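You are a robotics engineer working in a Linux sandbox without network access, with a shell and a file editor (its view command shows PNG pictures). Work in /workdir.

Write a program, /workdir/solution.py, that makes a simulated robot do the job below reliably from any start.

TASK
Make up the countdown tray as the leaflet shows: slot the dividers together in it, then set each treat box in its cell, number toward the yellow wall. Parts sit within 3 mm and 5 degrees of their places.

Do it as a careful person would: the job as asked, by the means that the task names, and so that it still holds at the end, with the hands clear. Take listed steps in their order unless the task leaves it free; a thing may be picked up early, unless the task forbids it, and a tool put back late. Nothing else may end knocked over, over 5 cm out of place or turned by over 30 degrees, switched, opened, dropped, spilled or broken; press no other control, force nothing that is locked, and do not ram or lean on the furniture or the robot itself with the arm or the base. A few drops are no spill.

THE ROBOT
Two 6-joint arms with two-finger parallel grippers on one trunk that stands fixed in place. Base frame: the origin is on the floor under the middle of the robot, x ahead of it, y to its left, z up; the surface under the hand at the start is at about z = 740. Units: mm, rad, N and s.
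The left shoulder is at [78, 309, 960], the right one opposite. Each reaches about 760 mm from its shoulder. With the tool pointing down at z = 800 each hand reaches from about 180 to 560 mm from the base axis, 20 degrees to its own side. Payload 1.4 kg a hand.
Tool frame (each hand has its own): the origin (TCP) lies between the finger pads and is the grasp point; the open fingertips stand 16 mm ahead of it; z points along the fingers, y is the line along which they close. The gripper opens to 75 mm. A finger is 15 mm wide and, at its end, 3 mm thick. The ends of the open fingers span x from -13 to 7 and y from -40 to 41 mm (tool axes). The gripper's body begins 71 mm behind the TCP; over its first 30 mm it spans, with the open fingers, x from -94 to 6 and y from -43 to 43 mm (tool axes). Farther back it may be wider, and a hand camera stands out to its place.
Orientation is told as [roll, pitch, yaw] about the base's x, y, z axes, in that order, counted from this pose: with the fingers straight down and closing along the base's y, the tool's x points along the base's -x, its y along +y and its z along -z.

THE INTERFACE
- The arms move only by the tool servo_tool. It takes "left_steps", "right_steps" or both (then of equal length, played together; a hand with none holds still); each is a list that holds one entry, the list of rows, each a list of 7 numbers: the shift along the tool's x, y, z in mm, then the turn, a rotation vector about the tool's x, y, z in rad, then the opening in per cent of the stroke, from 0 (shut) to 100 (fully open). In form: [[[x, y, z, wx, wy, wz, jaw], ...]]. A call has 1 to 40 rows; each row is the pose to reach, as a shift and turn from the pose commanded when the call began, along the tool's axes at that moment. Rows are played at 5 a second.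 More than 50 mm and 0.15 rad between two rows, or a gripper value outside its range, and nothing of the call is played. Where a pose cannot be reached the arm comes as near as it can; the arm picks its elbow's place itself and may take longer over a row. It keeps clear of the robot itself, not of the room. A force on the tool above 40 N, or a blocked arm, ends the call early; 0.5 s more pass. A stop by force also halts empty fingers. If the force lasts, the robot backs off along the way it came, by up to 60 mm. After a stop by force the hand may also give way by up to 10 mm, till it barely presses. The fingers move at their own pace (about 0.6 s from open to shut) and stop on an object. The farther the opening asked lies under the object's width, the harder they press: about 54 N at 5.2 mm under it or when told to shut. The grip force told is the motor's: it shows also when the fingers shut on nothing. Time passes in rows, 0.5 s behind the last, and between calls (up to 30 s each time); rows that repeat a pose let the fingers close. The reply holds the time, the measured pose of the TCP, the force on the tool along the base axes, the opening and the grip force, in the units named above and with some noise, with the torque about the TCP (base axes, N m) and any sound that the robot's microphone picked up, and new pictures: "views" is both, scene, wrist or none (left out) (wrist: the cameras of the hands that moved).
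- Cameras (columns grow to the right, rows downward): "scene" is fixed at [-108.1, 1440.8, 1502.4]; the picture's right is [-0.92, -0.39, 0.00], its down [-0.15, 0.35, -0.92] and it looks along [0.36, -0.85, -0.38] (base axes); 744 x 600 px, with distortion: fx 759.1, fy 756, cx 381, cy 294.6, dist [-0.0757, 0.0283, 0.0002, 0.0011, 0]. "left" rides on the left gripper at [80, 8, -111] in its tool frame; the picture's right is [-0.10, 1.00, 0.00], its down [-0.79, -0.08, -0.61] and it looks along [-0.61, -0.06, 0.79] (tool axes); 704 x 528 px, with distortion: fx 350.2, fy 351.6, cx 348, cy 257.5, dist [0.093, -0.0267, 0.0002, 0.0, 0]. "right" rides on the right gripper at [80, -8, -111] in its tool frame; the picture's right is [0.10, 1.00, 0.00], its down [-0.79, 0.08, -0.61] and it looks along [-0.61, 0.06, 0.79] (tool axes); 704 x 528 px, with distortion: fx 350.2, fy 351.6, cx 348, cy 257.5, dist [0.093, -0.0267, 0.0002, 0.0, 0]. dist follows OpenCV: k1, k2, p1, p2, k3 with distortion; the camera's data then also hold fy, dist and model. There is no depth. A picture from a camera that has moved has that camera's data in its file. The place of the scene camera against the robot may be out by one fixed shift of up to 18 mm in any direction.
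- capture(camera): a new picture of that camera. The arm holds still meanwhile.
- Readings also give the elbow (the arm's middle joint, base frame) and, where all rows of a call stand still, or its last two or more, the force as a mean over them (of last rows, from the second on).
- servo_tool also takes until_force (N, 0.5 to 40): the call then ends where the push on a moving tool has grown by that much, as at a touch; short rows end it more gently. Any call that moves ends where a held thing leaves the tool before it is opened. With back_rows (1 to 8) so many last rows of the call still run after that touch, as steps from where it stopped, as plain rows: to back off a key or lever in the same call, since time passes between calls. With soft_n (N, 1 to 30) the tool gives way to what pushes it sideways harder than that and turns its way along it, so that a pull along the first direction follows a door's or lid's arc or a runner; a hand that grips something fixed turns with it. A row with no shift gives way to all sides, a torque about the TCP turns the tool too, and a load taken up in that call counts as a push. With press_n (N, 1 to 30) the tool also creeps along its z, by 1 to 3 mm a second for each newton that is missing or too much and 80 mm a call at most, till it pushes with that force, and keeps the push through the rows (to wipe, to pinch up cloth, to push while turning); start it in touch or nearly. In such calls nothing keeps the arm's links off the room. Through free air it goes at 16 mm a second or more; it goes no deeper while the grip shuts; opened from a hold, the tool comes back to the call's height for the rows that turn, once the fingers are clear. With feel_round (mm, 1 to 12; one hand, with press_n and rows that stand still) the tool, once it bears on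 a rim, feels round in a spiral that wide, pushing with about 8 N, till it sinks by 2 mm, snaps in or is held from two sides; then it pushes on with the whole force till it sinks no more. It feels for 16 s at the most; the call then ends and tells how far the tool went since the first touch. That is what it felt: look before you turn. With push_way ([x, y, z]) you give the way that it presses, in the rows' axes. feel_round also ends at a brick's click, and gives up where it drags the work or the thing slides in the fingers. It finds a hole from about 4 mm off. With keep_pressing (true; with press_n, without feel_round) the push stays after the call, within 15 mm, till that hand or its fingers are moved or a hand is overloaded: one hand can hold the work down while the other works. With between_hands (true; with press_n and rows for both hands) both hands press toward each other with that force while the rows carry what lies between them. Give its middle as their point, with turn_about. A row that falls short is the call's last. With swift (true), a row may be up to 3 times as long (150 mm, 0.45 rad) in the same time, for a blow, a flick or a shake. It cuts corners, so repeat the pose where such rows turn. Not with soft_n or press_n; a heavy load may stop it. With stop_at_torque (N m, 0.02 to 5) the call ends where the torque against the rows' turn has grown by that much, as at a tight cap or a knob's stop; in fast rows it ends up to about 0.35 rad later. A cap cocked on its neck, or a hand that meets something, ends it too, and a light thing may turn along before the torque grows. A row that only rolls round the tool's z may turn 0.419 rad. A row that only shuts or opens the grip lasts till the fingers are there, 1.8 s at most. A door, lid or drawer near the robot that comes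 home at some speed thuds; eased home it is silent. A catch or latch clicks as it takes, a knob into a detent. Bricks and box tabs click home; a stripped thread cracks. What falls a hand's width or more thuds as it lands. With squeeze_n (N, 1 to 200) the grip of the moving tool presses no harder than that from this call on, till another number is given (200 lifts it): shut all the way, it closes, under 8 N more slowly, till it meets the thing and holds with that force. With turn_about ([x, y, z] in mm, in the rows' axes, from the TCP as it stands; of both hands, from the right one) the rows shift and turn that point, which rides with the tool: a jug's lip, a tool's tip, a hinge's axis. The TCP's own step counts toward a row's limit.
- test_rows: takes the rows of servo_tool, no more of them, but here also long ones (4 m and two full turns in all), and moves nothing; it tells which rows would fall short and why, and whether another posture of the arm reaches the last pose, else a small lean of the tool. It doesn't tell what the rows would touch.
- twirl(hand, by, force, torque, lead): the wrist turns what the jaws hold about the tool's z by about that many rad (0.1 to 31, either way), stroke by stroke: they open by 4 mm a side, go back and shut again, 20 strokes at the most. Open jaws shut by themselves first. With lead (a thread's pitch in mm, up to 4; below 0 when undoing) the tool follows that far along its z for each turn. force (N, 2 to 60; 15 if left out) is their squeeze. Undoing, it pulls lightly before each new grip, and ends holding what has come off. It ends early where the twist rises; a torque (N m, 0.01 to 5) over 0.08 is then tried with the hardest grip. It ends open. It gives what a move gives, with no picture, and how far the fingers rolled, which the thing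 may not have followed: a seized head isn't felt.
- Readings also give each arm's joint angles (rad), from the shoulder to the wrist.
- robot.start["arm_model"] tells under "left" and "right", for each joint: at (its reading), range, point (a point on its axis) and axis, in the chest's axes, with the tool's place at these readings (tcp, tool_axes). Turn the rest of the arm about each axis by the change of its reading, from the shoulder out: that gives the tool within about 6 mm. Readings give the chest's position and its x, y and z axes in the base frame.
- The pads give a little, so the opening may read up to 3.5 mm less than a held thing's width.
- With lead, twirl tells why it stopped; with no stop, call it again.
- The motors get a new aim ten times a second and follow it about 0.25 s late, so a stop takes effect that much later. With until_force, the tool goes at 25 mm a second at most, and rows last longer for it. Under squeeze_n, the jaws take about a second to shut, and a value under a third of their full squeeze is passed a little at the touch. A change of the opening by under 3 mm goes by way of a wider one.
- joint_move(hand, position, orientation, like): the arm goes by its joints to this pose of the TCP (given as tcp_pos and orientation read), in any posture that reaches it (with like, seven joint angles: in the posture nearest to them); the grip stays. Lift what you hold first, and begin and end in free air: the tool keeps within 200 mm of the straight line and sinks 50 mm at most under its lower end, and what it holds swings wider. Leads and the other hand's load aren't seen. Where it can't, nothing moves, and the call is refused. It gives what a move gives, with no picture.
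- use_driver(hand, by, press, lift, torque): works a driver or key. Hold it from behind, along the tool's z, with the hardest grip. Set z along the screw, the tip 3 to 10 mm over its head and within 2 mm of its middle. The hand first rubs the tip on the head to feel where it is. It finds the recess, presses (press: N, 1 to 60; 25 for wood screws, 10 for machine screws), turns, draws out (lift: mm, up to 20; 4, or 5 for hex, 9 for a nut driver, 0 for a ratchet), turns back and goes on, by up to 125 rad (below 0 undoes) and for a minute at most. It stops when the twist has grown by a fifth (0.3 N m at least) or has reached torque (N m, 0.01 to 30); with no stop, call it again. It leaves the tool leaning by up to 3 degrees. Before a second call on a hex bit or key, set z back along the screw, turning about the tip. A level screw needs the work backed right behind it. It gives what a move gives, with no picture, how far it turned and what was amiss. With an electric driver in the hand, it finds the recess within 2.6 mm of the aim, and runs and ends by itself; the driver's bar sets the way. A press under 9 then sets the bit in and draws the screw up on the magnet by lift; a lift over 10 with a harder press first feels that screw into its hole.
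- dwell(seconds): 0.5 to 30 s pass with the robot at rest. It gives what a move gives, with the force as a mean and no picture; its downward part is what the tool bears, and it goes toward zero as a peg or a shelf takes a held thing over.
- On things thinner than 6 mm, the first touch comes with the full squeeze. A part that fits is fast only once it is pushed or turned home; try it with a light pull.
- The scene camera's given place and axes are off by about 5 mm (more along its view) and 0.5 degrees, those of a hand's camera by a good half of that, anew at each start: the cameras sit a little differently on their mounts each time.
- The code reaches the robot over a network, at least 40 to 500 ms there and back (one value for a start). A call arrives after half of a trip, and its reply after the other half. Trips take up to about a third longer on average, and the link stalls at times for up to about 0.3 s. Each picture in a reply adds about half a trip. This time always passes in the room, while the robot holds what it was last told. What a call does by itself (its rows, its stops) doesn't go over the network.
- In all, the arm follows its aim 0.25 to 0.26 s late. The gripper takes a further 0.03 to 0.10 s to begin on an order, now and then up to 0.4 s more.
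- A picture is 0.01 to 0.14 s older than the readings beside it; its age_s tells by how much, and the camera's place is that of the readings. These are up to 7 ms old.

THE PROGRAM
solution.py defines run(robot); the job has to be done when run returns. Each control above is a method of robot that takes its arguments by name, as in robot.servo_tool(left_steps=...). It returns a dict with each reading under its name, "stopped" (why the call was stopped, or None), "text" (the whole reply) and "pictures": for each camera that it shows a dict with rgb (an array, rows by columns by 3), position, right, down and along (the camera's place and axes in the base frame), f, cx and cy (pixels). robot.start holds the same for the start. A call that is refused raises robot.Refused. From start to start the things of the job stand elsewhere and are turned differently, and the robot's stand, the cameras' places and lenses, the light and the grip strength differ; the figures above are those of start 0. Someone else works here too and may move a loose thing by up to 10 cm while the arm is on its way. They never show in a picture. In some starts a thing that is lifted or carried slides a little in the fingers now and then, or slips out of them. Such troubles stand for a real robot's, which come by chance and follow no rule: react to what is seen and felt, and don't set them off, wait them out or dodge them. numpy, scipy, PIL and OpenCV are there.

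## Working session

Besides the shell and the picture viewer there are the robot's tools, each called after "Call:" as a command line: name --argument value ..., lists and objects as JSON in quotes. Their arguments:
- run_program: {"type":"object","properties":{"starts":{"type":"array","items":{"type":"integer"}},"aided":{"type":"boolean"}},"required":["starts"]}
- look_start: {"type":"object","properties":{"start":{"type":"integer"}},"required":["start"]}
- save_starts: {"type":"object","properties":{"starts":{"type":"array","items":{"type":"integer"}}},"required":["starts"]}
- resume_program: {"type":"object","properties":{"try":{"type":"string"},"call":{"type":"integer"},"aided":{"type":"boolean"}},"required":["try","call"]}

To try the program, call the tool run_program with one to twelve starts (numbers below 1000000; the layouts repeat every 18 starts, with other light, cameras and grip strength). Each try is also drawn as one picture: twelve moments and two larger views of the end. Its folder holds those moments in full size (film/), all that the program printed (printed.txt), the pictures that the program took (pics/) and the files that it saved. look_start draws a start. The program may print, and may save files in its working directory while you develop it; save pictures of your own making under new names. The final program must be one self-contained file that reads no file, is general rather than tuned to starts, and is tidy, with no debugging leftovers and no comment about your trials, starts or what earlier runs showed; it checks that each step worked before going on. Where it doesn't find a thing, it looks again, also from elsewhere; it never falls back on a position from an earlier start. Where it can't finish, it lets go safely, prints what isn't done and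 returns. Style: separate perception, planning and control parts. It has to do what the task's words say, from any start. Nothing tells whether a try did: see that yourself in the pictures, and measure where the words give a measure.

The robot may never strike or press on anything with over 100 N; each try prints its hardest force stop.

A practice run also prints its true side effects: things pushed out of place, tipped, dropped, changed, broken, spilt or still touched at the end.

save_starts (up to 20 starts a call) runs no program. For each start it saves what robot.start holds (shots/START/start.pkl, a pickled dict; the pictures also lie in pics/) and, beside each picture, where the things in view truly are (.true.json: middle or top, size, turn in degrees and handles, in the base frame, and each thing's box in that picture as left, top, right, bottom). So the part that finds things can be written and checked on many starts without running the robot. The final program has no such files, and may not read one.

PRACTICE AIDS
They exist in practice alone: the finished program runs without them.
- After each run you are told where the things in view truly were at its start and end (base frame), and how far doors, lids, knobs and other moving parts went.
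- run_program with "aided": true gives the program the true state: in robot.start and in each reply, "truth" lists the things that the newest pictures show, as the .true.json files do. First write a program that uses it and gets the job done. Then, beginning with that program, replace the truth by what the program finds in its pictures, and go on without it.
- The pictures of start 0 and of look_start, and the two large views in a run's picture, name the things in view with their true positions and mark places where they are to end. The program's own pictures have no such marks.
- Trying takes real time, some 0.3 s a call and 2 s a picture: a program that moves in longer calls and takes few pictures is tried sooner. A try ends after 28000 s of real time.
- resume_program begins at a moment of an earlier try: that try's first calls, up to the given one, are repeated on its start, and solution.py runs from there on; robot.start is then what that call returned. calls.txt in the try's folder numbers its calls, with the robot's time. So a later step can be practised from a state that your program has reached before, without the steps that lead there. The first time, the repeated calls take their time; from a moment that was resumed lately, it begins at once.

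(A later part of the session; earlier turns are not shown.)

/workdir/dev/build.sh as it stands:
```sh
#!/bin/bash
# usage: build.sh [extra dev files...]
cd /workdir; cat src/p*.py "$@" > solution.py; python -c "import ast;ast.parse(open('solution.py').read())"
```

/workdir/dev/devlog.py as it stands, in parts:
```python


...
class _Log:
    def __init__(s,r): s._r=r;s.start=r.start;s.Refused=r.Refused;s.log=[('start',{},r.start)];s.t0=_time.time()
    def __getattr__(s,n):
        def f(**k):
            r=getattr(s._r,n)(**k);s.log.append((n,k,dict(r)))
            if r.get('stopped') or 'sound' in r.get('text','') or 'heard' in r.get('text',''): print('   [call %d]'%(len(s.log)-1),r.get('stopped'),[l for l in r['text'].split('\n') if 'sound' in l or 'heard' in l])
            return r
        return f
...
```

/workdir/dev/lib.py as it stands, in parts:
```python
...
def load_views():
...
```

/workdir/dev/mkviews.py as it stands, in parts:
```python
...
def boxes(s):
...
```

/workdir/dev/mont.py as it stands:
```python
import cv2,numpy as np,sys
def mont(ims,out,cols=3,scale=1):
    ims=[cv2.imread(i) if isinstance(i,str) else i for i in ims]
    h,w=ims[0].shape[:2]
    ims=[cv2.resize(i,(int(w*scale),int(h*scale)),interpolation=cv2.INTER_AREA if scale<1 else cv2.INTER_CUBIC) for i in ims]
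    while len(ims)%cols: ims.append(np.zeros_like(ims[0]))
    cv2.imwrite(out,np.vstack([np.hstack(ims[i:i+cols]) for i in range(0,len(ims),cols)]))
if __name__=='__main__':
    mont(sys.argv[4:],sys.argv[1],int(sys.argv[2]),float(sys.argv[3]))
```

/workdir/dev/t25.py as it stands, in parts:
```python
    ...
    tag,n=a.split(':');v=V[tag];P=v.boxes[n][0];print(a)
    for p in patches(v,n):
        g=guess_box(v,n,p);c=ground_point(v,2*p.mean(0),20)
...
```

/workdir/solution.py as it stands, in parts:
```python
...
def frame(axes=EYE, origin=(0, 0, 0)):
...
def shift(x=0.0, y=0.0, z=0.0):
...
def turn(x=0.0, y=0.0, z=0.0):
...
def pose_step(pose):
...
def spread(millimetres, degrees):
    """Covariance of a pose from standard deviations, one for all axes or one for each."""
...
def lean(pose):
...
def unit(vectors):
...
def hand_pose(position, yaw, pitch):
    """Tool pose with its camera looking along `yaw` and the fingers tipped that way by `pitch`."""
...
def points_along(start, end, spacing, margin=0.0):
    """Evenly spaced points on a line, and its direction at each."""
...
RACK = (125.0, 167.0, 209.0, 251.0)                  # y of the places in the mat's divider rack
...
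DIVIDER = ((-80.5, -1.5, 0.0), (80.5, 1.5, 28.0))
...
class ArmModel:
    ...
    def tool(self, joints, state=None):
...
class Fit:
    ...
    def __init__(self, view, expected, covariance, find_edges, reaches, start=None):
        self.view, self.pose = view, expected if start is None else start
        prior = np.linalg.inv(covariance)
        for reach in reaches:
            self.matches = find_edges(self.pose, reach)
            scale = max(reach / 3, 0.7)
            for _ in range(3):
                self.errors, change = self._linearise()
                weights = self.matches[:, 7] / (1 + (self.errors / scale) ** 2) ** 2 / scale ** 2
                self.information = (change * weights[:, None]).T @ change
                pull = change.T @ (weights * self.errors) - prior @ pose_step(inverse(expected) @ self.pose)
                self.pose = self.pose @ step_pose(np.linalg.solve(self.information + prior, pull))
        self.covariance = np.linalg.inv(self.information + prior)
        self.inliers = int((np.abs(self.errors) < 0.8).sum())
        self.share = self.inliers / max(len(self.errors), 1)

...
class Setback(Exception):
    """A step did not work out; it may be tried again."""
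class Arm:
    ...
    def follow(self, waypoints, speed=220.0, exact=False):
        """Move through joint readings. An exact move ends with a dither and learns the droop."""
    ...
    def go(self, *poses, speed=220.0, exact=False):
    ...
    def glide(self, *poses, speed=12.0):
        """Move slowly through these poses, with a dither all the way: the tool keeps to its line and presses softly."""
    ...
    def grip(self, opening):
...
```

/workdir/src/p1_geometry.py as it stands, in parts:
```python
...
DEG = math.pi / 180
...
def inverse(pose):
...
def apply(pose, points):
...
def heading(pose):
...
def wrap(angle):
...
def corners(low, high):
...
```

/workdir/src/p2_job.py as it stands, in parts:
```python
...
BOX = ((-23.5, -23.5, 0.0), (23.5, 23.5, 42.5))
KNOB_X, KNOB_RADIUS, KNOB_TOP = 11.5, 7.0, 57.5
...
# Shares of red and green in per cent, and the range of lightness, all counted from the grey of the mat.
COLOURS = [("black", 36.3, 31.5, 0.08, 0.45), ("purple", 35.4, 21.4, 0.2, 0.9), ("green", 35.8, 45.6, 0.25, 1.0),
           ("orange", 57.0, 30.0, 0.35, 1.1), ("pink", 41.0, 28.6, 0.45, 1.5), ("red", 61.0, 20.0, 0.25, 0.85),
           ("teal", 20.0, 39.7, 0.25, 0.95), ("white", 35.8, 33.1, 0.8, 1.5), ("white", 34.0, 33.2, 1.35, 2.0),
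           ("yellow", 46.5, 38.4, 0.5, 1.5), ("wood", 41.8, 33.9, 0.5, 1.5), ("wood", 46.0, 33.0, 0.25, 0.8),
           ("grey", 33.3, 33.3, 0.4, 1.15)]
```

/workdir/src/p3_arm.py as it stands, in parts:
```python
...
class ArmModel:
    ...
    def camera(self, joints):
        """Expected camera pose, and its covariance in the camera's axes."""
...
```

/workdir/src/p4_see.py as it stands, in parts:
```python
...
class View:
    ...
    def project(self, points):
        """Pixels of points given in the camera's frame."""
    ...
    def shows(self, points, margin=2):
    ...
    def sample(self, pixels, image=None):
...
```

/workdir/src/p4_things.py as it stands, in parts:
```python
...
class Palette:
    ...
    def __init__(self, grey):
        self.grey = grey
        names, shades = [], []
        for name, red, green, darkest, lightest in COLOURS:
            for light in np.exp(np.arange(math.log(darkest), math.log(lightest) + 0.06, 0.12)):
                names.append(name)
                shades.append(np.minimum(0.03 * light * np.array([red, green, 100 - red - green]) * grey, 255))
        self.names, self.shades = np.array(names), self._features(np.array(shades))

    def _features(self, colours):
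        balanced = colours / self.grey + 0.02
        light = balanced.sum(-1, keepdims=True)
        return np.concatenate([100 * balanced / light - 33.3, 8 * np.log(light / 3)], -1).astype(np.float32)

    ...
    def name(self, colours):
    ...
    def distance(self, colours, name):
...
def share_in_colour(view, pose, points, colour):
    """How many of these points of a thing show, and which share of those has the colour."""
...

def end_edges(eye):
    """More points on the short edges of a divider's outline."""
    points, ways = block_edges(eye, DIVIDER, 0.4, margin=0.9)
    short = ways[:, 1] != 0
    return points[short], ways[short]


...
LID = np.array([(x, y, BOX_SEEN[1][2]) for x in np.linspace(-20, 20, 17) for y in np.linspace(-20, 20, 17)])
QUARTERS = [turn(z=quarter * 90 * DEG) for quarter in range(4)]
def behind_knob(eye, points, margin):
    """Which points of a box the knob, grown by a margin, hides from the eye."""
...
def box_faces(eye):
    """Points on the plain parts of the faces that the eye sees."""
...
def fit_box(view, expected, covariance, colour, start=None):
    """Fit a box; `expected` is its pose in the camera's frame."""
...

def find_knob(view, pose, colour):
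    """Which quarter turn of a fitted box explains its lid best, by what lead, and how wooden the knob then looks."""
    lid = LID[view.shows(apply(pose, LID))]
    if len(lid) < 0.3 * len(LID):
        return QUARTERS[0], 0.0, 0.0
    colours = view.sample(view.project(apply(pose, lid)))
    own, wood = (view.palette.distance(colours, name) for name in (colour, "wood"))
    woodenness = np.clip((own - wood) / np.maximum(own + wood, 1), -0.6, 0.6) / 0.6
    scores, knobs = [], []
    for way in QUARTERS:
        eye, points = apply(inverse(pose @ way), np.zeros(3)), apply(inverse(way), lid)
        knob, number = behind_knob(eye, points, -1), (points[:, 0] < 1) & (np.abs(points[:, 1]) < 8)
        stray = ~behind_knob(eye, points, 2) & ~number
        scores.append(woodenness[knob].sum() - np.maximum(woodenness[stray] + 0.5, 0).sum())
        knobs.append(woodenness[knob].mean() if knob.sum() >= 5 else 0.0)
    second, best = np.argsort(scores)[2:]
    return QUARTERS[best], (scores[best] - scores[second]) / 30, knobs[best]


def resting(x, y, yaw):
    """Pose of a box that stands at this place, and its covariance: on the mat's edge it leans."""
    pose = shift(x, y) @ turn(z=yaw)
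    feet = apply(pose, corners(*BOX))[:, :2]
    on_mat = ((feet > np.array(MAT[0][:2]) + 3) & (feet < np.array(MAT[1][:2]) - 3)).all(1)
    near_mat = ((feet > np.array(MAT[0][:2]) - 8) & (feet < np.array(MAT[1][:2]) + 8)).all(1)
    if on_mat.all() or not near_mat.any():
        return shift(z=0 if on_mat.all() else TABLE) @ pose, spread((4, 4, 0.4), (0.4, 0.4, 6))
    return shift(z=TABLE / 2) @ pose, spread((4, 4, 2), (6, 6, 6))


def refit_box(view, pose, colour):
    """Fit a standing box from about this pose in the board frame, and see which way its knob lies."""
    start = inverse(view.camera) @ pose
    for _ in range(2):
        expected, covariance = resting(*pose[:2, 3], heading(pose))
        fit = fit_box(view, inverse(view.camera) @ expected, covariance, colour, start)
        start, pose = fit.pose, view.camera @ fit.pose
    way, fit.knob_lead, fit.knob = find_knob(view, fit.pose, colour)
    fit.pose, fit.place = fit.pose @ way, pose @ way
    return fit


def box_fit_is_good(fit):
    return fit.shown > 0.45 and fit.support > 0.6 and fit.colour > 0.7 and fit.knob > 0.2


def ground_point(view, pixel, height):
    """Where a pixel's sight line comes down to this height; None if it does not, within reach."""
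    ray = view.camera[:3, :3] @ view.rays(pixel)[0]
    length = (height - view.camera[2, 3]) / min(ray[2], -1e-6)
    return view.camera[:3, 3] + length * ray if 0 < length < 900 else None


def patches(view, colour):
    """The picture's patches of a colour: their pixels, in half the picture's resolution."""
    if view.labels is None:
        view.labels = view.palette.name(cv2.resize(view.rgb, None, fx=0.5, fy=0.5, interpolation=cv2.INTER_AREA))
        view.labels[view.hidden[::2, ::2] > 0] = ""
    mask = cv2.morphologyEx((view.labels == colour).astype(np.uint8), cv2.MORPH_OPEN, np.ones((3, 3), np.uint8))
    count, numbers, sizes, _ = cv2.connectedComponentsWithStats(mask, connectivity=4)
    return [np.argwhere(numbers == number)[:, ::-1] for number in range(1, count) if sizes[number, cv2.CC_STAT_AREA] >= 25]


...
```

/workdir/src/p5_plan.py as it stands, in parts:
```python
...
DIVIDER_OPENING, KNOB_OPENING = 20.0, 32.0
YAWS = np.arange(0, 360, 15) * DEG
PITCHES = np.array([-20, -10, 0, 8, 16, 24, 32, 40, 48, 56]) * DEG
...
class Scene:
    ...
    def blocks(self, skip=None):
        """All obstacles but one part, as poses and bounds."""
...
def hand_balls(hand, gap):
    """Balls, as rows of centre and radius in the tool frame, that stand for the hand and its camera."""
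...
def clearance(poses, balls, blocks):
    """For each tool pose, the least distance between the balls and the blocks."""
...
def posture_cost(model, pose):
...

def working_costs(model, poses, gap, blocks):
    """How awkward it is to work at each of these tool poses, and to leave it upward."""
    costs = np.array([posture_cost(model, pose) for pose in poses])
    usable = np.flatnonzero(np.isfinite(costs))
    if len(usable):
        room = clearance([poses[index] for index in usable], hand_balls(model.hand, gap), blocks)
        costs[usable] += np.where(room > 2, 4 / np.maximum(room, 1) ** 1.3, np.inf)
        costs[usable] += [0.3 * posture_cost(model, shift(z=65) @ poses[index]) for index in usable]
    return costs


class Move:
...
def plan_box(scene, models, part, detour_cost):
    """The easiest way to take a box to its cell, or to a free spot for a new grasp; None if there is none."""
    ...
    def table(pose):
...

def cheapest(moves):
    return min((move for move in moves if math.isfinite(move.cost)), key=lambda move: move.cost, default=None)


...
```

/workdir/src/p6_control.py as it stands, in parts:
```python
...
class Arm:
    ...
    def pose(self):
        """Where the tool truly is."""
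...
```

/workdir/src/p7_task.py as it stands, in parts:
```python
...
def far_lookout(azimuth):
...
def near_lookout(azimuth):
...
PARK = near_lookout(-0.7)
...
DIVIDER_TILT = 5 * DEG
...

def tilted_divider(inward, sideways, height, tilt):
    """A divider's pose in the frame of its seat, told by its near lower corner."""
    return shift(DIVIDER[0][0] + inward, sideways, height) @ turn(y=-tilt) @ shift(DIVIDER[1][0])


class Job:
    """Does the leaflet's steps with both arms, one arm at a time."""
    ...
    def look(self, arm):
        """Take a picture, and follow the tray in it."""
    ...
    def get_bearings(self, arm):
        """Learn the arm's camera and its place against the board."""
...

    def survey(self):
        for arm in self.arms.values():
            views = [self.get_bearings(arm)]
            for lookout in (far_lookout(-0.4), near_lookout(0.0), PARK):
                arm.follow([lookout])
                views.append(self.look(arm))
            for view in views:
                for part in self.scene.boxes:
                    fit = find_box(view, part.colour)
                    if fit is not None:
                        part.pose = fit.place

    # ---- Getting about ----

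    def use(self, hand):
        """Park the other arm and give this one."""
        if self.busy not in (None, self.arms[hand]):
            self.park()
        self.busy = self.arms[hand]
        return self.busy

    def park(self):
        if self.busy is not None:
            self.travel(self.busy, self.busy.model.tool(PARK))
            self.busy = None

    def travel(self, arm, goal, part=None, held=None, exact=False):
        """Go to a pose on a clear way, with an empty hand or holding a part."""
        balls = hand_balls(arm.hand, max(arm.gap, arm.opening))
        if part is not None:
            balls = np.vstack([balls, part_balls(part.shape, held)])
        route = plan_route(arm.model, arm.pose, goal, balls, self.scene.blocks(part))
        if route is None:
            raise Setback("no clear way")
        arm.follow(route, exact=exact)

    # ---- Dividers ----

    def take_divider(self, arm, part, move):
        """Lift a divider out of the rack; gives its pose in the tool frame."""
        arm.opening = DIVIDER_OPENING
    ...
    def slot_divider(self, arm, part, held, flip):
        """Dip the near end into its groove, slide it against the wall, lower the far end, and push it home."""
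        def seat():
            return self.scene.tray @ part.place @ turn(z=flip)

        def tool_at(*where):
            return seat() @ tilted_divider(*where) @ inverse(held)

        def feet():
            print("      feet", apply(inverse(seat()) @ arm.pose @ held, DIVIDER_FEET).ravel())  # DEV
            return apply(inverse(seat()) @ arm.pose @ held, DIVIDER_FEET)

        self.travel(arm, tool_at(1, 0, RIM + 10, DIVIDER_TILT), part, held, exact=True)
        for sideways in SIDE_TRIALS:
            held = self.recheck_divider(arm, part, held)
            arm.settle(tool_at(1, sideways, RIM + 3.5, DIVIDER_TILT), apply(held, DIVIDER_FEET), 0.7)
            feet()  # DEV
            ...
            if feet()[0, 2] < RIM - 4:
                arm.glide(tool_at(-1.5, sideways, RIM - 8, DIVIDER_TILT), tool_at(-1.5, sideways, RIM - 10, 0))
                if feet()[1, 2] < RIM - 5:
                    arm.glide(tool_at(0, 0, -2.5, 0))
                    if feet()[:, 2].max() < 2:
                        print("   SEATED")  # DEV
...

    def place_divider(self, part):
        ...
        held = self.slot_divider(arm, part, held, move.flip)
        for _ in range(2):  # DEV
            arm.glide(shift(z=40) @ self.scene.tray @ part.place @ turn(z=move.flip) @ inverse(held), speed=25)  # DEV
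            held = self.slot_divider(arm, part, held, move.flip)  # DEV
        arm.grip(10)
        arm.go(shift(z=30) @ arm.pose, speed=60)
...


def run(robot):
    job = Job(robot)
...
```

View /workdir/pics/a.png

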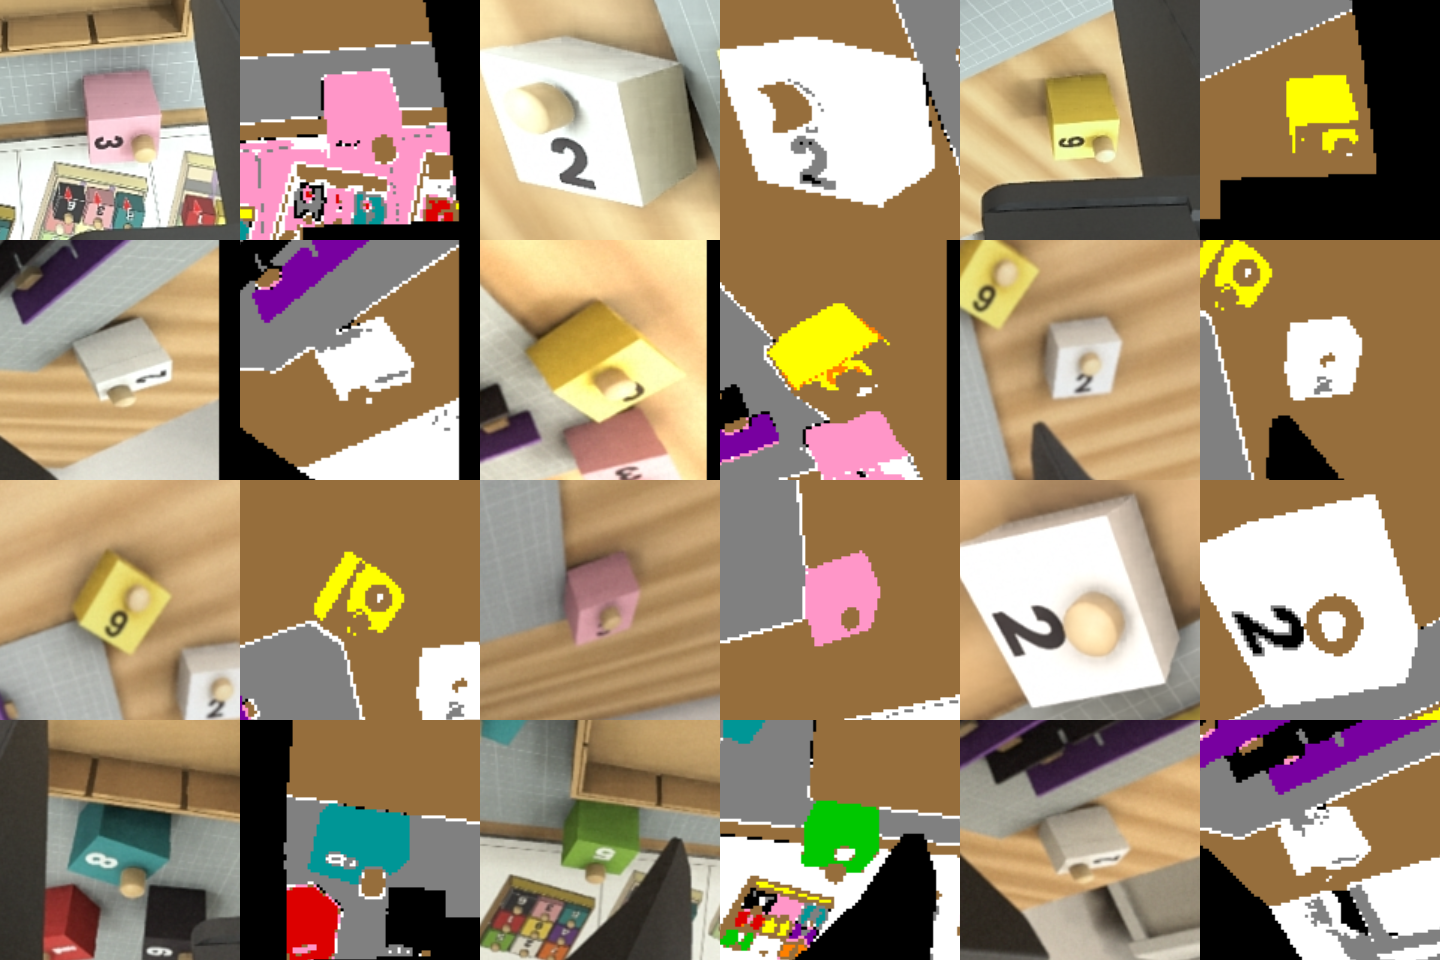

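```bash
cd /workdir; cat > dev/t26.py <<'E'
exec(open('/workdir/dev/lib.py').read())
V=load_views();S={}
def add(k,v,T,pts):
    seen=apply(T,pts);ok=v.shows(seen)
    if ok.sum()<max(1,len(pts)*.6): return
    c=np.median(v.sample(v.project(seen[ok])),0);b=c/v.palette.grey
    S.setdefault(k,[]).append((100*b[0]/b.sum(),100*b[1]/b.sum(),b.mean(),c.max()>250))
for v in V:
    for n,(P,tilt) in v.boxes.items():
        T=inverse(v.camera)@P
        if np.linalg.norm(T[:3,3])>560 or not v.shows(apply(T,corners(*BOX))).all(): continue
        f=refit_box(v,P,n)
        if f.support<.45 or abs(wrap(4*(heading(f.place)-heading(P))))>.5: continue
        T=min((f.pose@q for q in QUARTERS),key=lambda t:abs(wrap(heading(v.camera@t)-heading(P))));eye=inverse(T)[:3,3]
        F=box_faces(eye);add(n+' lid',v,T,F[:12])
        for k in range(12,len(F),12): add(n+' side',v,T,F[k:k+12])
        add('knob top',v,T,np.array([(11.5,0,57.)]));a=math.atan2(eye[1],eye[0]-11.5)
        if eye[2]<1.5*np.hypot(*eye[:2]): add('knob side',v,T,np.array([(11.5+7*math.cos(a),7*math.sin(a),49.)]))
    T=inverse(v.camera)
    for x,y in((-160,0),(-160,-300),(-160,200),(0,400),(0,-500)): add('table',v,T,np.array([(x+i,y+j,-6.) for i in(-20,0,20) for j in (-20,0,20)]))
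for k in sorted(S):
    for clip in (0,1):
        a=np.array([x for x in S[k] if x[3]==clip])
        if len(a): print('%-14s clip%d n%3d'%(k,clip,len(a)),'r',np.percentile(a[:,0],[5,50,95]),'g',np.percentile(a[:,1],[5,50,95]),'l',np.percentile(a[:,2],[5,50,95]))
E
python dev/t26.py
```

```text
black lid      clip0 n 12 r [35.25 35.77 36.23] g [31.37 31.63 31.99] l [0.3  0.34 0.38]
black side     clip0 n 18 r [35.72 36.56 38.13] g [31.13 31.54 32.42] l [0.17 0.2  0.28]
green lid      clip0 n 32 r [35.63 35.84 36.1 ] g [44.31 45.07 45.3 ] l [0.77 0.82 0.87]
green lid      clip1 n  1 r [35.8 35.8 35.8] g [43.91 43.91 43.91] l [0.85 0.85 0.85]
green side     clip0 n 61 r [35.2  35.67 36.53] g [44.   45.8  46.55] l [0.4  0.47 0.61]
knob side      clip0 n114 r [39.82 41.67 44.4 ] g [32.8  34.14 35.4 ] l [0.58 0.69 0.97]
knob top       clip0 n103 r [37.77 40.31 41.44] g [33.81 34.07 34.59] l [0.99 1.12 1.3 ]
knob top       clip1 n 41 r [34.88 36.92 40.04] g [33.49 34.52 35.45] l [1.05 1.21 1.44]
orange lid     clip0 n  7 r [51.2  53.68 56.93] g [30.09 30.24 31.87] l [0.78 0.87 0.9 ]
orange lid     clip1 n  2 r [47.68 49.8  51.91] g [32.34 32.71 33.07] l [0.78 0.83 0.87]
orange side    clip0 n 14 r [50.28 58.08 58.92] g [29.02 29.54 30.58] l [0.46 0.59 0.69]
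pink lid       clip0 n 10 r [38.83 39.64 40.12] g [29.06 29.38 29.68] l [1.04 1.18 1.37]
pink lid       clip1 n  6 r [34.15 37.47 38.93] g [29.72 30.26 31.74] l [1.14 1.21 1.28]
pink side      clip0 n 28 r [40.18 41.7  43.71] g [28.28 28.5  30.39] l [0.68 0.75 0.95]
purple lid     clip0 n  6 r [35.1  35.14 35.21] g [21.52 21.83 22.04] l [0.61 0.73 0.75]
purple side    clip0 n 11 r [34.55 35.99 37.25] g [21.01 21.61 23.27] l [0.36 0.46 0.56]
red lid        clip0 n  9 r [56.16 59.14 60.76] g [20.26 20.9  22.74] l [0.61 0.64 0.7 ]
red lid        clip1 n  1 r [57.88 57.88 57.88] g [21.46 21.46 21.46] l [0.66 0.66 0.66]
red side       clip0 n 15 r [53.85 60.94 64.41] g [18.55 19.91 23.7 ] l [0.33 0.44 0.51]
table          clip0 n116 r [39.3  41.68 43.02] g [33.32 33.69 34.37] l [0.76 0.99 1.17]
table          clip1 n 15 r [34.06 39.74 41.68] g [33.44 34.09 35.  ] l [0.97 1.08 1.49]
teal lid       clip0 n 35 r [19.87 20.34 22.54] g [38.36 39.41 39.67] l [0.68 0.76 0.82]
teal side      clip0 n 57 r [19.15 20.53 24.91] g [37.39 39.51 40.91] l [0.34 0.42 0.56]
white lid      clip0 n  1 r [33.27 33.27 33.27] g [33.03 33.03 33.03] l [1.59 1.59 1.59]
white lid      clip1 n 11 r [32.81 32.97 34.52] g [32.38 33.   33.2 ] l [1.34 1.56 1.67]
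white side     clip0 n 23 r [35.47 36.32 36.99] g [32.92 33.07 34.06] l [0.8  1.06 1.26]
yellow lid     clip0 n  3 r [40.   40.54 41.36] g [38.09 38.16 38.19] l [1.28 1.3  1.32]
yellow lid     clip1 n  8 r [36.32 39.08 42.15] g [36.52 38.49 39.42] l [1.12 1.24 1.32]
yellow side    clip0 n 17 r [43.66 47.44 48.45] g [37.11 37.98 38.22] l [0.61 0.69 0.96]
```

```bash
cd /workdir; python - <<'E'
p='/workdir/src/p2_job.py';s=open(p).read()
a=s.index("COLOURS = ")
s=s[:a]+'''COLOURS = [("black", 36.3, 31.5, 0.08, 0.45), ("purple", 35.4, 21.4, 0.2, 0.9), ("green", 35.8, 45.6, 0.25, 1.0),
           ("orange", 57.0, 30.0, 0.35, 1.1), ("orange", 52.5, 30.5, 0.7, 1.1), ("red", 61.0, 20.0, 0.25, 0.85),
           ("pink", 41.5, 28.6, 0.45, 1.1), ("pink", 39.6, 29.3, 1.0, 1.5), ("teal", 20.0, 39.7, 0.25, 0.95),
           ("white", 35.8, 33.1, 0.8, 1.5), ("white", 34.0, 33.2, 1.35, 2.0),
           ("yellow", 46.5, 38.2, 0.45, 1.3), ("yellow", 43.5, 38.2, 0.8, 1.5), ("yellow", 40.6, 38.2, 1.0, 1.7),
           ("wood", 41.8, 33.9, 0.5, 1.5), ("wood", 46.0, 33.0, 0.25, 0.8), ("grey", 33.3, 33.3, 0.4, 1.15)]

'''
open(p,'w').write(s)
p='/workdir/src/p4_things.py';s=open(p).read()
s=s.replace('''                names.append(name)
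                shades.append(np.minimum(0.03 * light * np.array([red, green, 100 - red - green]) * grey, 255))
''','''                shade = np.minimum(0.03 * light * np.array([red, green, 100 - red - green]) * grey, 255)
                if name == "white" or shade.min() < 228:
                    names.append(name)
                    shades.append(shade)
''').replace("self._features","self.features").replace("def _features","def features")
a=s.index("def find_knob");b=s.index("def resting")
s=s[:a]+'''def knob_points(eye):
    """Points on the knob's top and on that side of it which faces the eye."""
    angles = math.atan2(eye[1], eye[0] - KNOB_X) + np.array([-0.7, 0, 0.7])
    side = [(KNOB_X + KNOB_RADIUS * math.cos(angle), KNOB_RADIUS * math.sin(angle), BOX[1][2] + z) for angle in angles for z in (3, 7, 11)]
    return np.array(side + [(KNOB_X + x, y, KNOB_TOP) for x in (-3, 3) for y in (-3, 3)])


def find_knob(view, pose):
    """Which quarter turn of a fitted box explains its lid best, by what lead, and how wooden the knob then looks."""
    lid = LID[view.shows(apply(pose, LID))]
    if len(lid) < 0.3 * len(LID):
        return QUARTERS[0], 0.0, 0.0
    features = view.palette.features(view.sample(view.project(apply(pose, lid))))
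    plain = np.median(features, axis=0)
    marked = np.clip(np.linalg.norm(features - plain, axis=1) / 3 - 1, 0, 1)
    scores, knobs = [], []
    for way in QUARTERS:
        eye, points = inverse(pose @ way)[:3, 3], apply(inverse(way), lid)
        stray = ~behind_knob(eye, points, 2) & ((points[:, 0] > 1) | (np.abs(points[:, 1]) > 8))
        seen = apply(pose @ way, knob_points(eye))
        colours = view.sample(view.project(seen[view.shows(seen)]))
        to_lid, to_wood = np.linalg.norm(view.palette.features(colours) - plain, axis=1), view.palette.distance(colours, "wood")
        knobs.append(np.clip(2 * (to_lid - to_wood) / (to_lid + to_wood + 1), -1, 1).mean() if len(colours) >= 5 else 0.0)
        scores.append(knobs[-1] - marked[stray].sum() / 25)
    second, best = np.argsort(scores)[2:]
    return QUARTERS[best], scores[best] - scores[second], knobs[best]


'''+s[b:]
s=s.replace("find_knob(view, fit.pose, colour)","find_knob(view, fit.pose)")
a=s.index("def patches");
s=s[:a]+'''def labels(view):
    """The name of each pixel's colour, in half the picture's resolution; empty where the hand is."""
    if view.labels is None:
        view.labels = view.palette.name(cv2.resize(view.rgb, None, fx=0.5, fy=0.5, interpolation=cv2.INTER_AREA))
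        view.labels[view.hidden[::2, ::2] > 0] = ""
    return view.labels


def colour_spots(view, colour):
    """Places on the table, best first, where a box-sized patch of the colour stands out."""
    x, y = np.meshgrid(np.arange(-400, 330, 8.0), np.arange(-900, 900, 8.0))
    points = np.c_[x.ravel(), y.ravel(), np.full(x.size, 20.0)]
    seen = apply(inverse(view.camera), points)
    near = view.shows(seen) & (np.linalg.norm(seen, axis=1) < 800) & (seen[:, 2] > 0.5 * np.linalg.norm(seen, axis=1))
    points, pixels, radii = points[near], view.project(seen[near]) / 2, 13 * view.focal[0] / seen[near, 2:]

    def count(mask, size):
        sums = cv2.integral(mask.astype(np.uint8))
        (left, top), (right, bottom) = (np.clip(pixels + way * size * radii, 0, mask.shape[::-1]).astype(int).T for way in (-1, 1))
        return sums[bottom, right] - sums[top, right] - sums[bottom, left] + sums[top, left]

    (own_inner, own_outer), (inner, outer) = ([count(mask, size) for size in (0.8, 1.8)] for mask in (labels(view) == colour, labels(view) != ""))
    filled = own_inner / np.maximum(inner, 1.2 * radii[:, 0] ** 2)
    scores = np.where(filled > 0.45, filled - (own_outer - own_inner) / np.maximum(outer - inner, 1), 0)
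    spots = []
    while len(spots) < 3 and len(scores) and scores.max() > 0.25:
        spots.append(points[scores.argmax()])
        scores[np.linalg.norm(points - spots[-1], axis=1) < 55] = 0
    return spots


def guess_boxes(view, colour, spot):
    """Two differently turned poses near a spot in which a box's outline covers the colour well."""
    border = 300
    own = np.pad((labels(view) == colour) * 2.0 - (labels(view) != ""), border).astype(np.float32)
    guesses = []
    for yaw in np.arange(0, 90, 10) * DEG:
        pose = inverse(view.camera) @ resting(*spot[:2], yaw)[0]
        outline = view.project(apply(pose, corners(*BOX))) / 2 + border
        low, size = outline.min(0).astype(int), np.ptp(outline, axis=0).astype(int) + 2
        shape = cv2.fillConvexPoly(np.zeros(size[::-1], np.float32), cv2.convexHull(np.round(outline - low).astype(np.int32)), 1)
        slack = size.max() // 3
        window = own[max(low[1] - slack, 0):low[1] + size[1] + slack, max(low[0] - slack, 0):low[0] + size[0] + slack]
        if window.shape == tuple(size[::-1] + 2 * slack):
            _, score, _, place = cv2.minMaxLoc(cv2.matchTemplate(window, shape, cv2.TM_CCORR))
            moved = ground_point(view, view.project(apply(pose, (0, 0, 20))) + 2 * (np.array(place) - slack), pose_height(view, pose) + 20)
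            guesses += [] if moved is None else [(score, resting(*moved[:2], yaw)[0])]
    poses = [pose for _, pose in sorted(guesses, key=lambda guess: -guess[0])]
    return poses[:1] + [pose for pose in poses if abs(wrap(4 * (heading(pose) - heading(poses[0])))) > 100 * DEG][:1]


def find_box(view, colour):
    """The best fit of an upright box of this colour anywhere in the picture, or None."""
    fits = [refit_box(view, guess, colour) for spot in colour_spots(view, colour) for guess in guess_boxes(view, colour, spot)]
    return max(filter(box_fit_is_good, fits), key=lambda fit: fit.support, default=None)


'''
s=s.replace("pose_height(view, pose) + 20","(view.camera @ pose)[2, 3] + 20")
open(p,'w').write(s)
E
sed -i 's/for p in patches(v,n):/for p in colour_spots(v,n):/' dev/t25.py; export OMP_NUM_THREADS=1; python dev/t19.py 2
```

```text
WRONG 003/10 orange 515 [ 2.98 -5.46 -3.52] 179 0 shown 0.66 sup 1.03 col 0.94 knob 0.34 lead 0.10
WRONG 004/13 white 471 [ 111.12 -235.77    0.  ] -129 7 shown 0.54 sup 0.62 col 1.00 knob 0.66 lead 0.71
MISS 004/30 teal 356 0
WRONG 004/179 orange 541 [ 1.57 -3.11 -2.08] 180 0 shown 0.55 sup 1.49 col 0.93 knob 0.88 lead 0.70
MISS 004/183 white 632 7
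MISS 004/199 green 473 0
WRONG 006/16 red 760 [-0.34  1.84 -0.03] -178 0 shown 0.51 sup 0.96 col 1.00 knob 0.69 lead 0.89
WRONG 006/59 pink 355 [14.98 -7.16 -1.91] 1 0 shown 1.00 sup 0.84 col 0.92 knob 0.98 lead 0.70
WRONG 006/63 orange 567 [ 1.8   4.88 -1.26] -169 0 shown 1.00 sup 0.76 col 0.78 knob 1.00 lead 0.43
WRONG 006/72 orange 555 [ 1.82 -8.94 -1.83] 179 0 shown 1.00 sup 0.88 col 0.72 knob 0.95 lead 0.10
WRONG 006/77 orange 566 [ 2.3  -8.4  -1.15] 179 0 shown 1.00 sup 0.97 col 0.75 knob 0.96 lead 0.14
WRONG 006/111 pink 375 [10.5  -6.64 -2.29] 2 0 shown 1.00 sup 0.93 col 0.94 knob 0.97 lead 1.01
pink 12 [438.05   0.76  -0.04  -0.96   0.28   1.05   0.92   1.68] [124.19   2.19   1.57   1.05   0.71   0.14   0.05   0.61]
teal 27 [390.89  -0.48   0.83   0.07  -0.41   1.12   0.97   1.36] [115.54   0.63   1.     0.09   0.97   0.18   0.05   0.58]
tilted 16 [407.4    0.     0.     0.    -1.41   1.14] [139.4    0.     0.     0.     2.93   0.22]
yellow 3 [523.89   0.15   0.57  -0.54   1.12   1.12   0.77   1.22] [104.54   1.65   1.09   0.78   1.2    0.16   0.03   0.19]
green 24 [455.37  -0.24   0.42  -0.13  -0.13   1.11   0.85   0.75] [83.94  0.83  0.96  0.51  0.68  0.16  0.07  0.49]
red 11 [485.5   -0.17   0.6   -0.01  -0.11   1.16   0.99   1.85] [121.04   0.25   0.5    0.05   0.54   0.18   0.02   0.51]
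orange 10 [574.74   0.79  -0.41  -0.82  -0.2    1.12   0.9    1.15] [86.81  1.15  1.5   0.96  1.25  0.12  0.14  0.75]
purple 6 [502.23   0.89   0.36  -0.62   0.56   1.23   0.89   1.32] [87.72  1.31  0.98  1.07  0.2   0.14  0.05  0.44]
black 14 [422.59   0.4    0.27  -0.39   0.07   1.17   0.95   1.62] [81.85  0.92  0.36  0.77  0.43  0.11  0.05  0.58]
white 1 [506.01   0.29   0.47   0.     1.23   1.02   0.5    1.26] [0. 0. 0. 0. 0. 0. 0. 0.]
66.49657964706421
```

```bash
cd /workdir; python - <<'E'
p='/workdir/src/p4_things.py';s=open(p).read()
s=s.replace("fit.support > 0.6 and fit.colour > 0.7 and fit.knob > 0.2","fit.support > 0.65 and fit.colour > 0.6 and fit.knob > 0.2")
s=s.replace('''def end_edges(eye):''','''def divider_shows(view, pose, colour):
    """Whether the upper edge of a divider at this pose in the board frame has this colour in the picture."""
    count, share = share_in_colour(view, inverse(view.camera) @ pose, points_along((-76, 0, 25), (76, 0, 25), 4)[0], colour)
    return count >= 12 and share > 0.75


def end_edges(eye):''')
s=s.replace('''def ground_point(''','''def box_fit_quality(fit):
    """For choosing among sightings of a box: near, whole and with a plain knob is best."""
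    return min(fit.support, 1.0) * fit.shown * min(fit.knob_lead + 0.5, 1.0) / np.linalg.norm(fit.pose[:3, 3])


def ground_point(''')
open(p,'w').write(s)
p='/workdir/src/p5_plan.py';s=open(p).read()
s=s.replace('''        room = clearance([poses[index] for index in usable], hand_balls(model.hand, gap), blocks)
''','''        balls = hand_balls(model.hand, gap)
        room = np.minimum(*(clearance([way(poses[index]) for index in usable], balls, blocks) for way in (np.array, backed_off)))
''').replace('''def working_costs(''','''def backed_off(pose):
    """Where the hand waits before it takes a part at this tool pose, and after it has let go."""
    return shift(z=15) @ pose @ shift(z=-40)


def working_costs(''')
s=s.replace('''def cheapest(moves):''','''def plan_lookouts(scene, models, point, distance):
    """Hands and tool poses, easiest first and from differing sides, whose cameras see a point beside the fingers."""
    lookouts = []
    for hand, model in models.items():
        sight = apply(model.mount, distance * unit(np.array([0, -0.3, 1.0])))
        for yaw in YAWS[::3]:
            poses = [hand_pose(point, yaw, pitch) @ shift(*-sight) for pitch in PITCHES[1:]]
            costs = np.array([posture_cost(model, pose) for pose in poses]) + (PITCHES[1:] / (30 * DEG)) ** 2
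            costs[clearance(poses, hand_balls(hand, 75), scene.blocks()) < 30] = math.inf
            lookouts.append((costs.min(), hand, poses[costs.argmin()]))
    return [(hand, pose) for cost, hand, pose in sorted(lookouts, key=lambda lookout: lookout[0]) if math.isfinite(cost)]


def cheapest(moves):''')
open(p,'w').write(s)
p='/workdir/src/p7_task.py';s=open(p).read()
a=s.index("    def survey(self):");b=s.index("    # ---- Getting about")
s=s[:a]+'''    def survey(self):
        """Look over the whole table with both hands and note where the parts are."""
        views = []
        for arm in self.arms.values():
            views.append(self.get_bearings(arm))
            for lookout in (far_lookout(-0.4), near_lookout(0.1), PARK):
                arm.follow([lookout])
                views.append(self.look(arm))
        self.note_rack(views)
        for part in self.scene.boxes:
            fit = max(filter(None, (find_box(view, part.colour) for view in views)), key=box_fit_quality, default=None)
            part.pose = None if fit is None else fit.place
            print(part.name, fit and (part.pose[:3, 3], round(heading(part.pose) / DEG - 90), round(lean(part.pose) / DEG), "%.2f" % fit.knob_lead))  # DEV

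    def note_rack(self, views):
        """Give each divider that has no pose yet the first free place of the rack that shows its colour."""
        for part in self.scene.dividers:
            taken = [other.pose[1, 3] for other in self.scene.dividers if other.pose is not None and not other.seated]
            for y in RACK:
                free = all(abs(y - other) > 10 for other in taken)
                if part.pose is None and free and any(divider_shows(view, shift(y=y), part.colour) for view in views):
                    part.pose = shift(y=y)
            print(part.name, part.pose is not None and part.pose[:3, 3])  # DEV

    def search_views(self, around):
        """Pictures in which to seek a thing: first of the place where it was, then of the whole table."""
        if around is not None:
            for hand, pose in plan_lookouts(self.scene, self.models, around, 300)[:2]:
                arm = self.use(hand)
                self.travel(arm, pose)
                yield self.look(arm)
        for hand in sorted(self.arms, key=lambda hand: self.arms[hand] is not self.busy):
            arm = self.use(hand)
            for lookout in SEARCH_LOOKOUTS:
                self.travel(arm, arm.model.tool(lookout))
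                yield self.look(arm)

    def search_box(self, part, around):
        for view in self.search_views(around):
            fit = find_box(view, part.colour)
            if fit is not None:
                part.pose = fit.place
                return
        raise Setback("it is not to be seen")

'''+s[b:]
s=s.replace('''RIM = ''','''SEARCH_LOOKOUTS = [far_lookout(0.7), far_lookout(0.15), far_lookout(-0.25), far_lookout(-0.75),
                   near_lookout(-1.0), near_lookout(-0.3), near_lookout(0.3), near_lookout(0.85)]
RIM = ''',1)
s=s.replace('''                arm.glide(tool_at(-1.5, sideways, RIM - 8, DIVIDER_TILT), tool_at(-1.5, sideways, RIM - 10, 0))
                if feet()[1, 2] < RIM - 5:
''','''                for _ in range(3):
                    arm.glide(tool_at(-1.3, sideways, RIM - 8, 0.85 * DIVIDER_TILT))
                    near, far = feet()
                    if near[0] < DIVIDER[0][0] + 0.3 and abs(far[1] - sideways) < 0.7:
                        break
                arm.glide(tool_at(-1.3, sideways, RIM - 8, 0.5 * DEG))
                if feet()[1, 2] < RIM - 3.5:
''')
s=s.replace('''        for _ in range(2):  # DEV
            arm.glide(shift(z=40) @ self.scene.tray @ part.place @ turn(z=move.flip) @ inverse(held), speed=25)  # DEV
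            held = self.slot_divider(arm, part, held, move.flip)  # DEV
''','')
a=s.index("def run(robot)")
s=s[:a].rstrip()+'''

    # ---- Treat boxes ----

    def reach_box(self, part, detour_cost):
        """Bring the better hand close to a box, seen from there; gives the arm and the move."""
        for _ in range(5):
            move = plan_box(self.scene, self.models, part, detour_cost)
            if move is None:
                raise Setback("it is out of reach")
            print("  plan", move.hand, "%.1f" % move.cost, "pitch", round(math.asin(-move.grasp[2, 0]) / DEG), move.goal is not None and move.goal[:2, 3])  # DEV
            arm = self.use(move.hand)
            arm.opening = KNOB_OPENING
            self.travel(arm, backed_off(part.pose @ move.grasp))
            view = self.look(arm)
            fit = refit_box(view, part.pose, part.colour)
            print("   box shown %.2f sup %.2f col %.2f knob %.2f lead %.2f" % (fit.shown, fit.support, fit.colour, fit.knob, fit.knob_lead), pose_step(inverse(part.pose) @ fit.place) * [1, 1, 1, 57, 57, 57])  # DEV
            fit = fit if box_fit_is_good(fit) and fit.support > 0.85 else find_box(view, part.colour)
            if fit is None:
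                self.search_box(part, part.pose[:3, 3])
                continue
            change, part.pose = pose_step(inverse(part.pose) @ fit.place), fit.place
            if np.linalg.norm(change[:3]) < 10 and np.linalg.norm(change[3:]) < 9 * DEG:
                return arm, move
        raise Setback("it does not stay where it was seen")

    def take_box(self, arm, part, move):
        arm.glide(part.pose @ move.grasp, speed=45)
        print("   at knob", pose_step(inverse(part.pose @ move.grasp) @ arm.pose) * [1, 1, 1, 57, 57, 57])  # DEV
        held = inverse(arm.pose) @ part.pose
        held[1, 3] -= apply(held, (KNOB_X, 0, 50))[1]
        arm.grip(0)
        print("   gap", arm.gap)  # DEV
        if not 9 < arm.gap < 17:
            raise Setback("the fingers did not close on the knob")
        return held

    def recheck_box(self, arm, part, held):
        """Look at the tray and at the box in the fingers; gives its pose in the tool frame."""
        view = self.look(arm)
        fit = fit_box(view, inverse(arm.model.mount) @ held, spread(1.5, (2, 2, 3)), part.colour)
        print("   held shown %.2f sup %.2f col %.2f" % (fit.shown, fit.support, fit.colour), pose_step(inverse(held) @ arm.model.mount @ fit.pose) * [1, 1, 1, 57, 57, 57], np.sqrt(np.diag(fit.covariance)) * [1, 1, 1, 57, 57, 57])  # DEV
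        return arm.model.mount @ fit.pose

    def seat_box(self, arm, part, held):
        """Lower a box into its cell; if it lands on an edge, lift it and aim anew."""
        def tool_at(offset, height):
            return self.scene.tray @ part.place @ shift(*offset, height) @ inverse(held)

        def height():
            print("      box", pose_step(inverse(self.scene.tray @ part.place) @ arm.pose @ held) * [1, 1, 1, 57, 57, 57])  # DEV
            return apply(inverse(self.scene.tray @ part.place) @ arm.pose @ held, corners(BOX[0], (*BOX[1][:2], 0)))[:, 2].mean()

        self.travel(arm, tool_at((0, 0), BOX[1][2] + 9), part, held, exact=True)
        for offset in CELL_TRIALS:
            held = self.recheck_box(arm, part, held)
            arm.glide(tool_at(offset, RIM + 8), tool_at(offset, RIM - 7), speed=20)
            if height() < RIM - 3.5:
                arm.glide(tool_at((0, 0), -1.5), speed=25)
                if height() < 2:
                    return
            print("   MISSED")  # DEV
            arm.glide(shift(z=BOX[1][2] + 7 - height()) @ arm.pose, speed=30)
        raise Setback("it does not enter its cell")

    def set_box_down(self, arm, part, held, spot):
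        self.travel(arm, shift(z=15) @ spot @ inverse(held), part, held)
        arm.glide(shift(z=-2.5) @ spot @ inverse(held), speed=25)
        part.pose = resting(*(arm.pose @ held)[:2, 3], heading(arm.pose @ held))[0]
        self.let_go(arm, KNOB_OPENING)

    def let_go(self, arm, opening):
        arm.grip(opening)
        arm.go(backed_off(arm.pose), speed=90)

    def place_box(self, part):
        if part.pose is None:
            self.search_box(part, None)
        for detours in range(4):
            arm, move = self.reach_box(part, DETOUR_COST * 2 ** detours)
            held = self.take_box(arm, part, move)
            if move.goal is None:
                self.seat_box(arm, part, held)
                self.let_go(arm, KNOB_OPENING)
                part.seated = True
                view = self.look(arm)
                fit = fit_box(view, inverse(view.camera) @ self.scene.tray @ part.place, spread((2, 2, 2), (2, 2, 3)), part.colour)  # DEV
                print("   PLACED shown %.2f sup %.2f col %.2f" % (fit.shown, fit.support, fit.colour), pose_step(inverse(self.scene.tray @ part.place) @ view.camera @ fit.pose) * [1, 1, 1, 57, 57, 57])  # DEV
                return
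            self.set_box_down(arm, part, held, move.goal)
        raise Setback("no grasp leads to its cell")


def run(robot):
    job = Job(robot)
    job.survey()
    for part in job.scene.dividers + job.scene.boxes:
        for attempt in range(2):
            print(part.name, "t", LOG.now())
            try:
                (job.place_box if part.shape is BOX else job.place_divider)(part)
                break
            except Setback as setback:
                print("SETBACK", setback)
                job.look(job.busy)
                job.let_go(job.busy, KNOB_OPENING)
                job.look(job.busy)
                for _ in zip(range(2), job.search_views(job.busy.pose[:3, 3] * (1, 1, 0))):
                    pass
        else:
            break
    job.park()
'''
s=s.replace('''

def tilted_divider''','''CELL_TRIALS = ((0, 0), (0, 0), (1.5, 0), (-1.5, 0), (0, 1.5), (0, -1.5), (0, 0))
DETOUR_COST = 2.0


def tilted_divider''',1)
open(p,'w').write(s)
p='/workdir/dev/devlog.py';s=open(p).read()
s=s.replace("    def __getattr__","    def now(s): return [e[2]['t'] for e in s.log if 't' in e[2]][-1]\n    def __getattr__")
open(p,'w').write(s)
E
bash dev/build.sh dev/devlog.py; python -c "
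exec(open('solution.py').read())"; grep -n "SIDE_TRIALS =" -A4 solution.py; df -h /workdir | tail -1; du -sh runs/007*
```

```text
1285:SIDE_TRIALS = (0.0, 0.0, 0.7, -0.7, 0.0, 1.3, -1.3, 0.0)
1286-CELL_TRIALS = ((0, 0), (0, 0), (1.5, 0), (-1.5, 0), (0, 1.5), (0, -1.5), (0, 0))
1287-DETOUR_COST = 2.0
1288-
1289-
/dev/vda        252G  2.1G   80G   3% /
94M	runs/007_start19
81M	runs/007_start36
```

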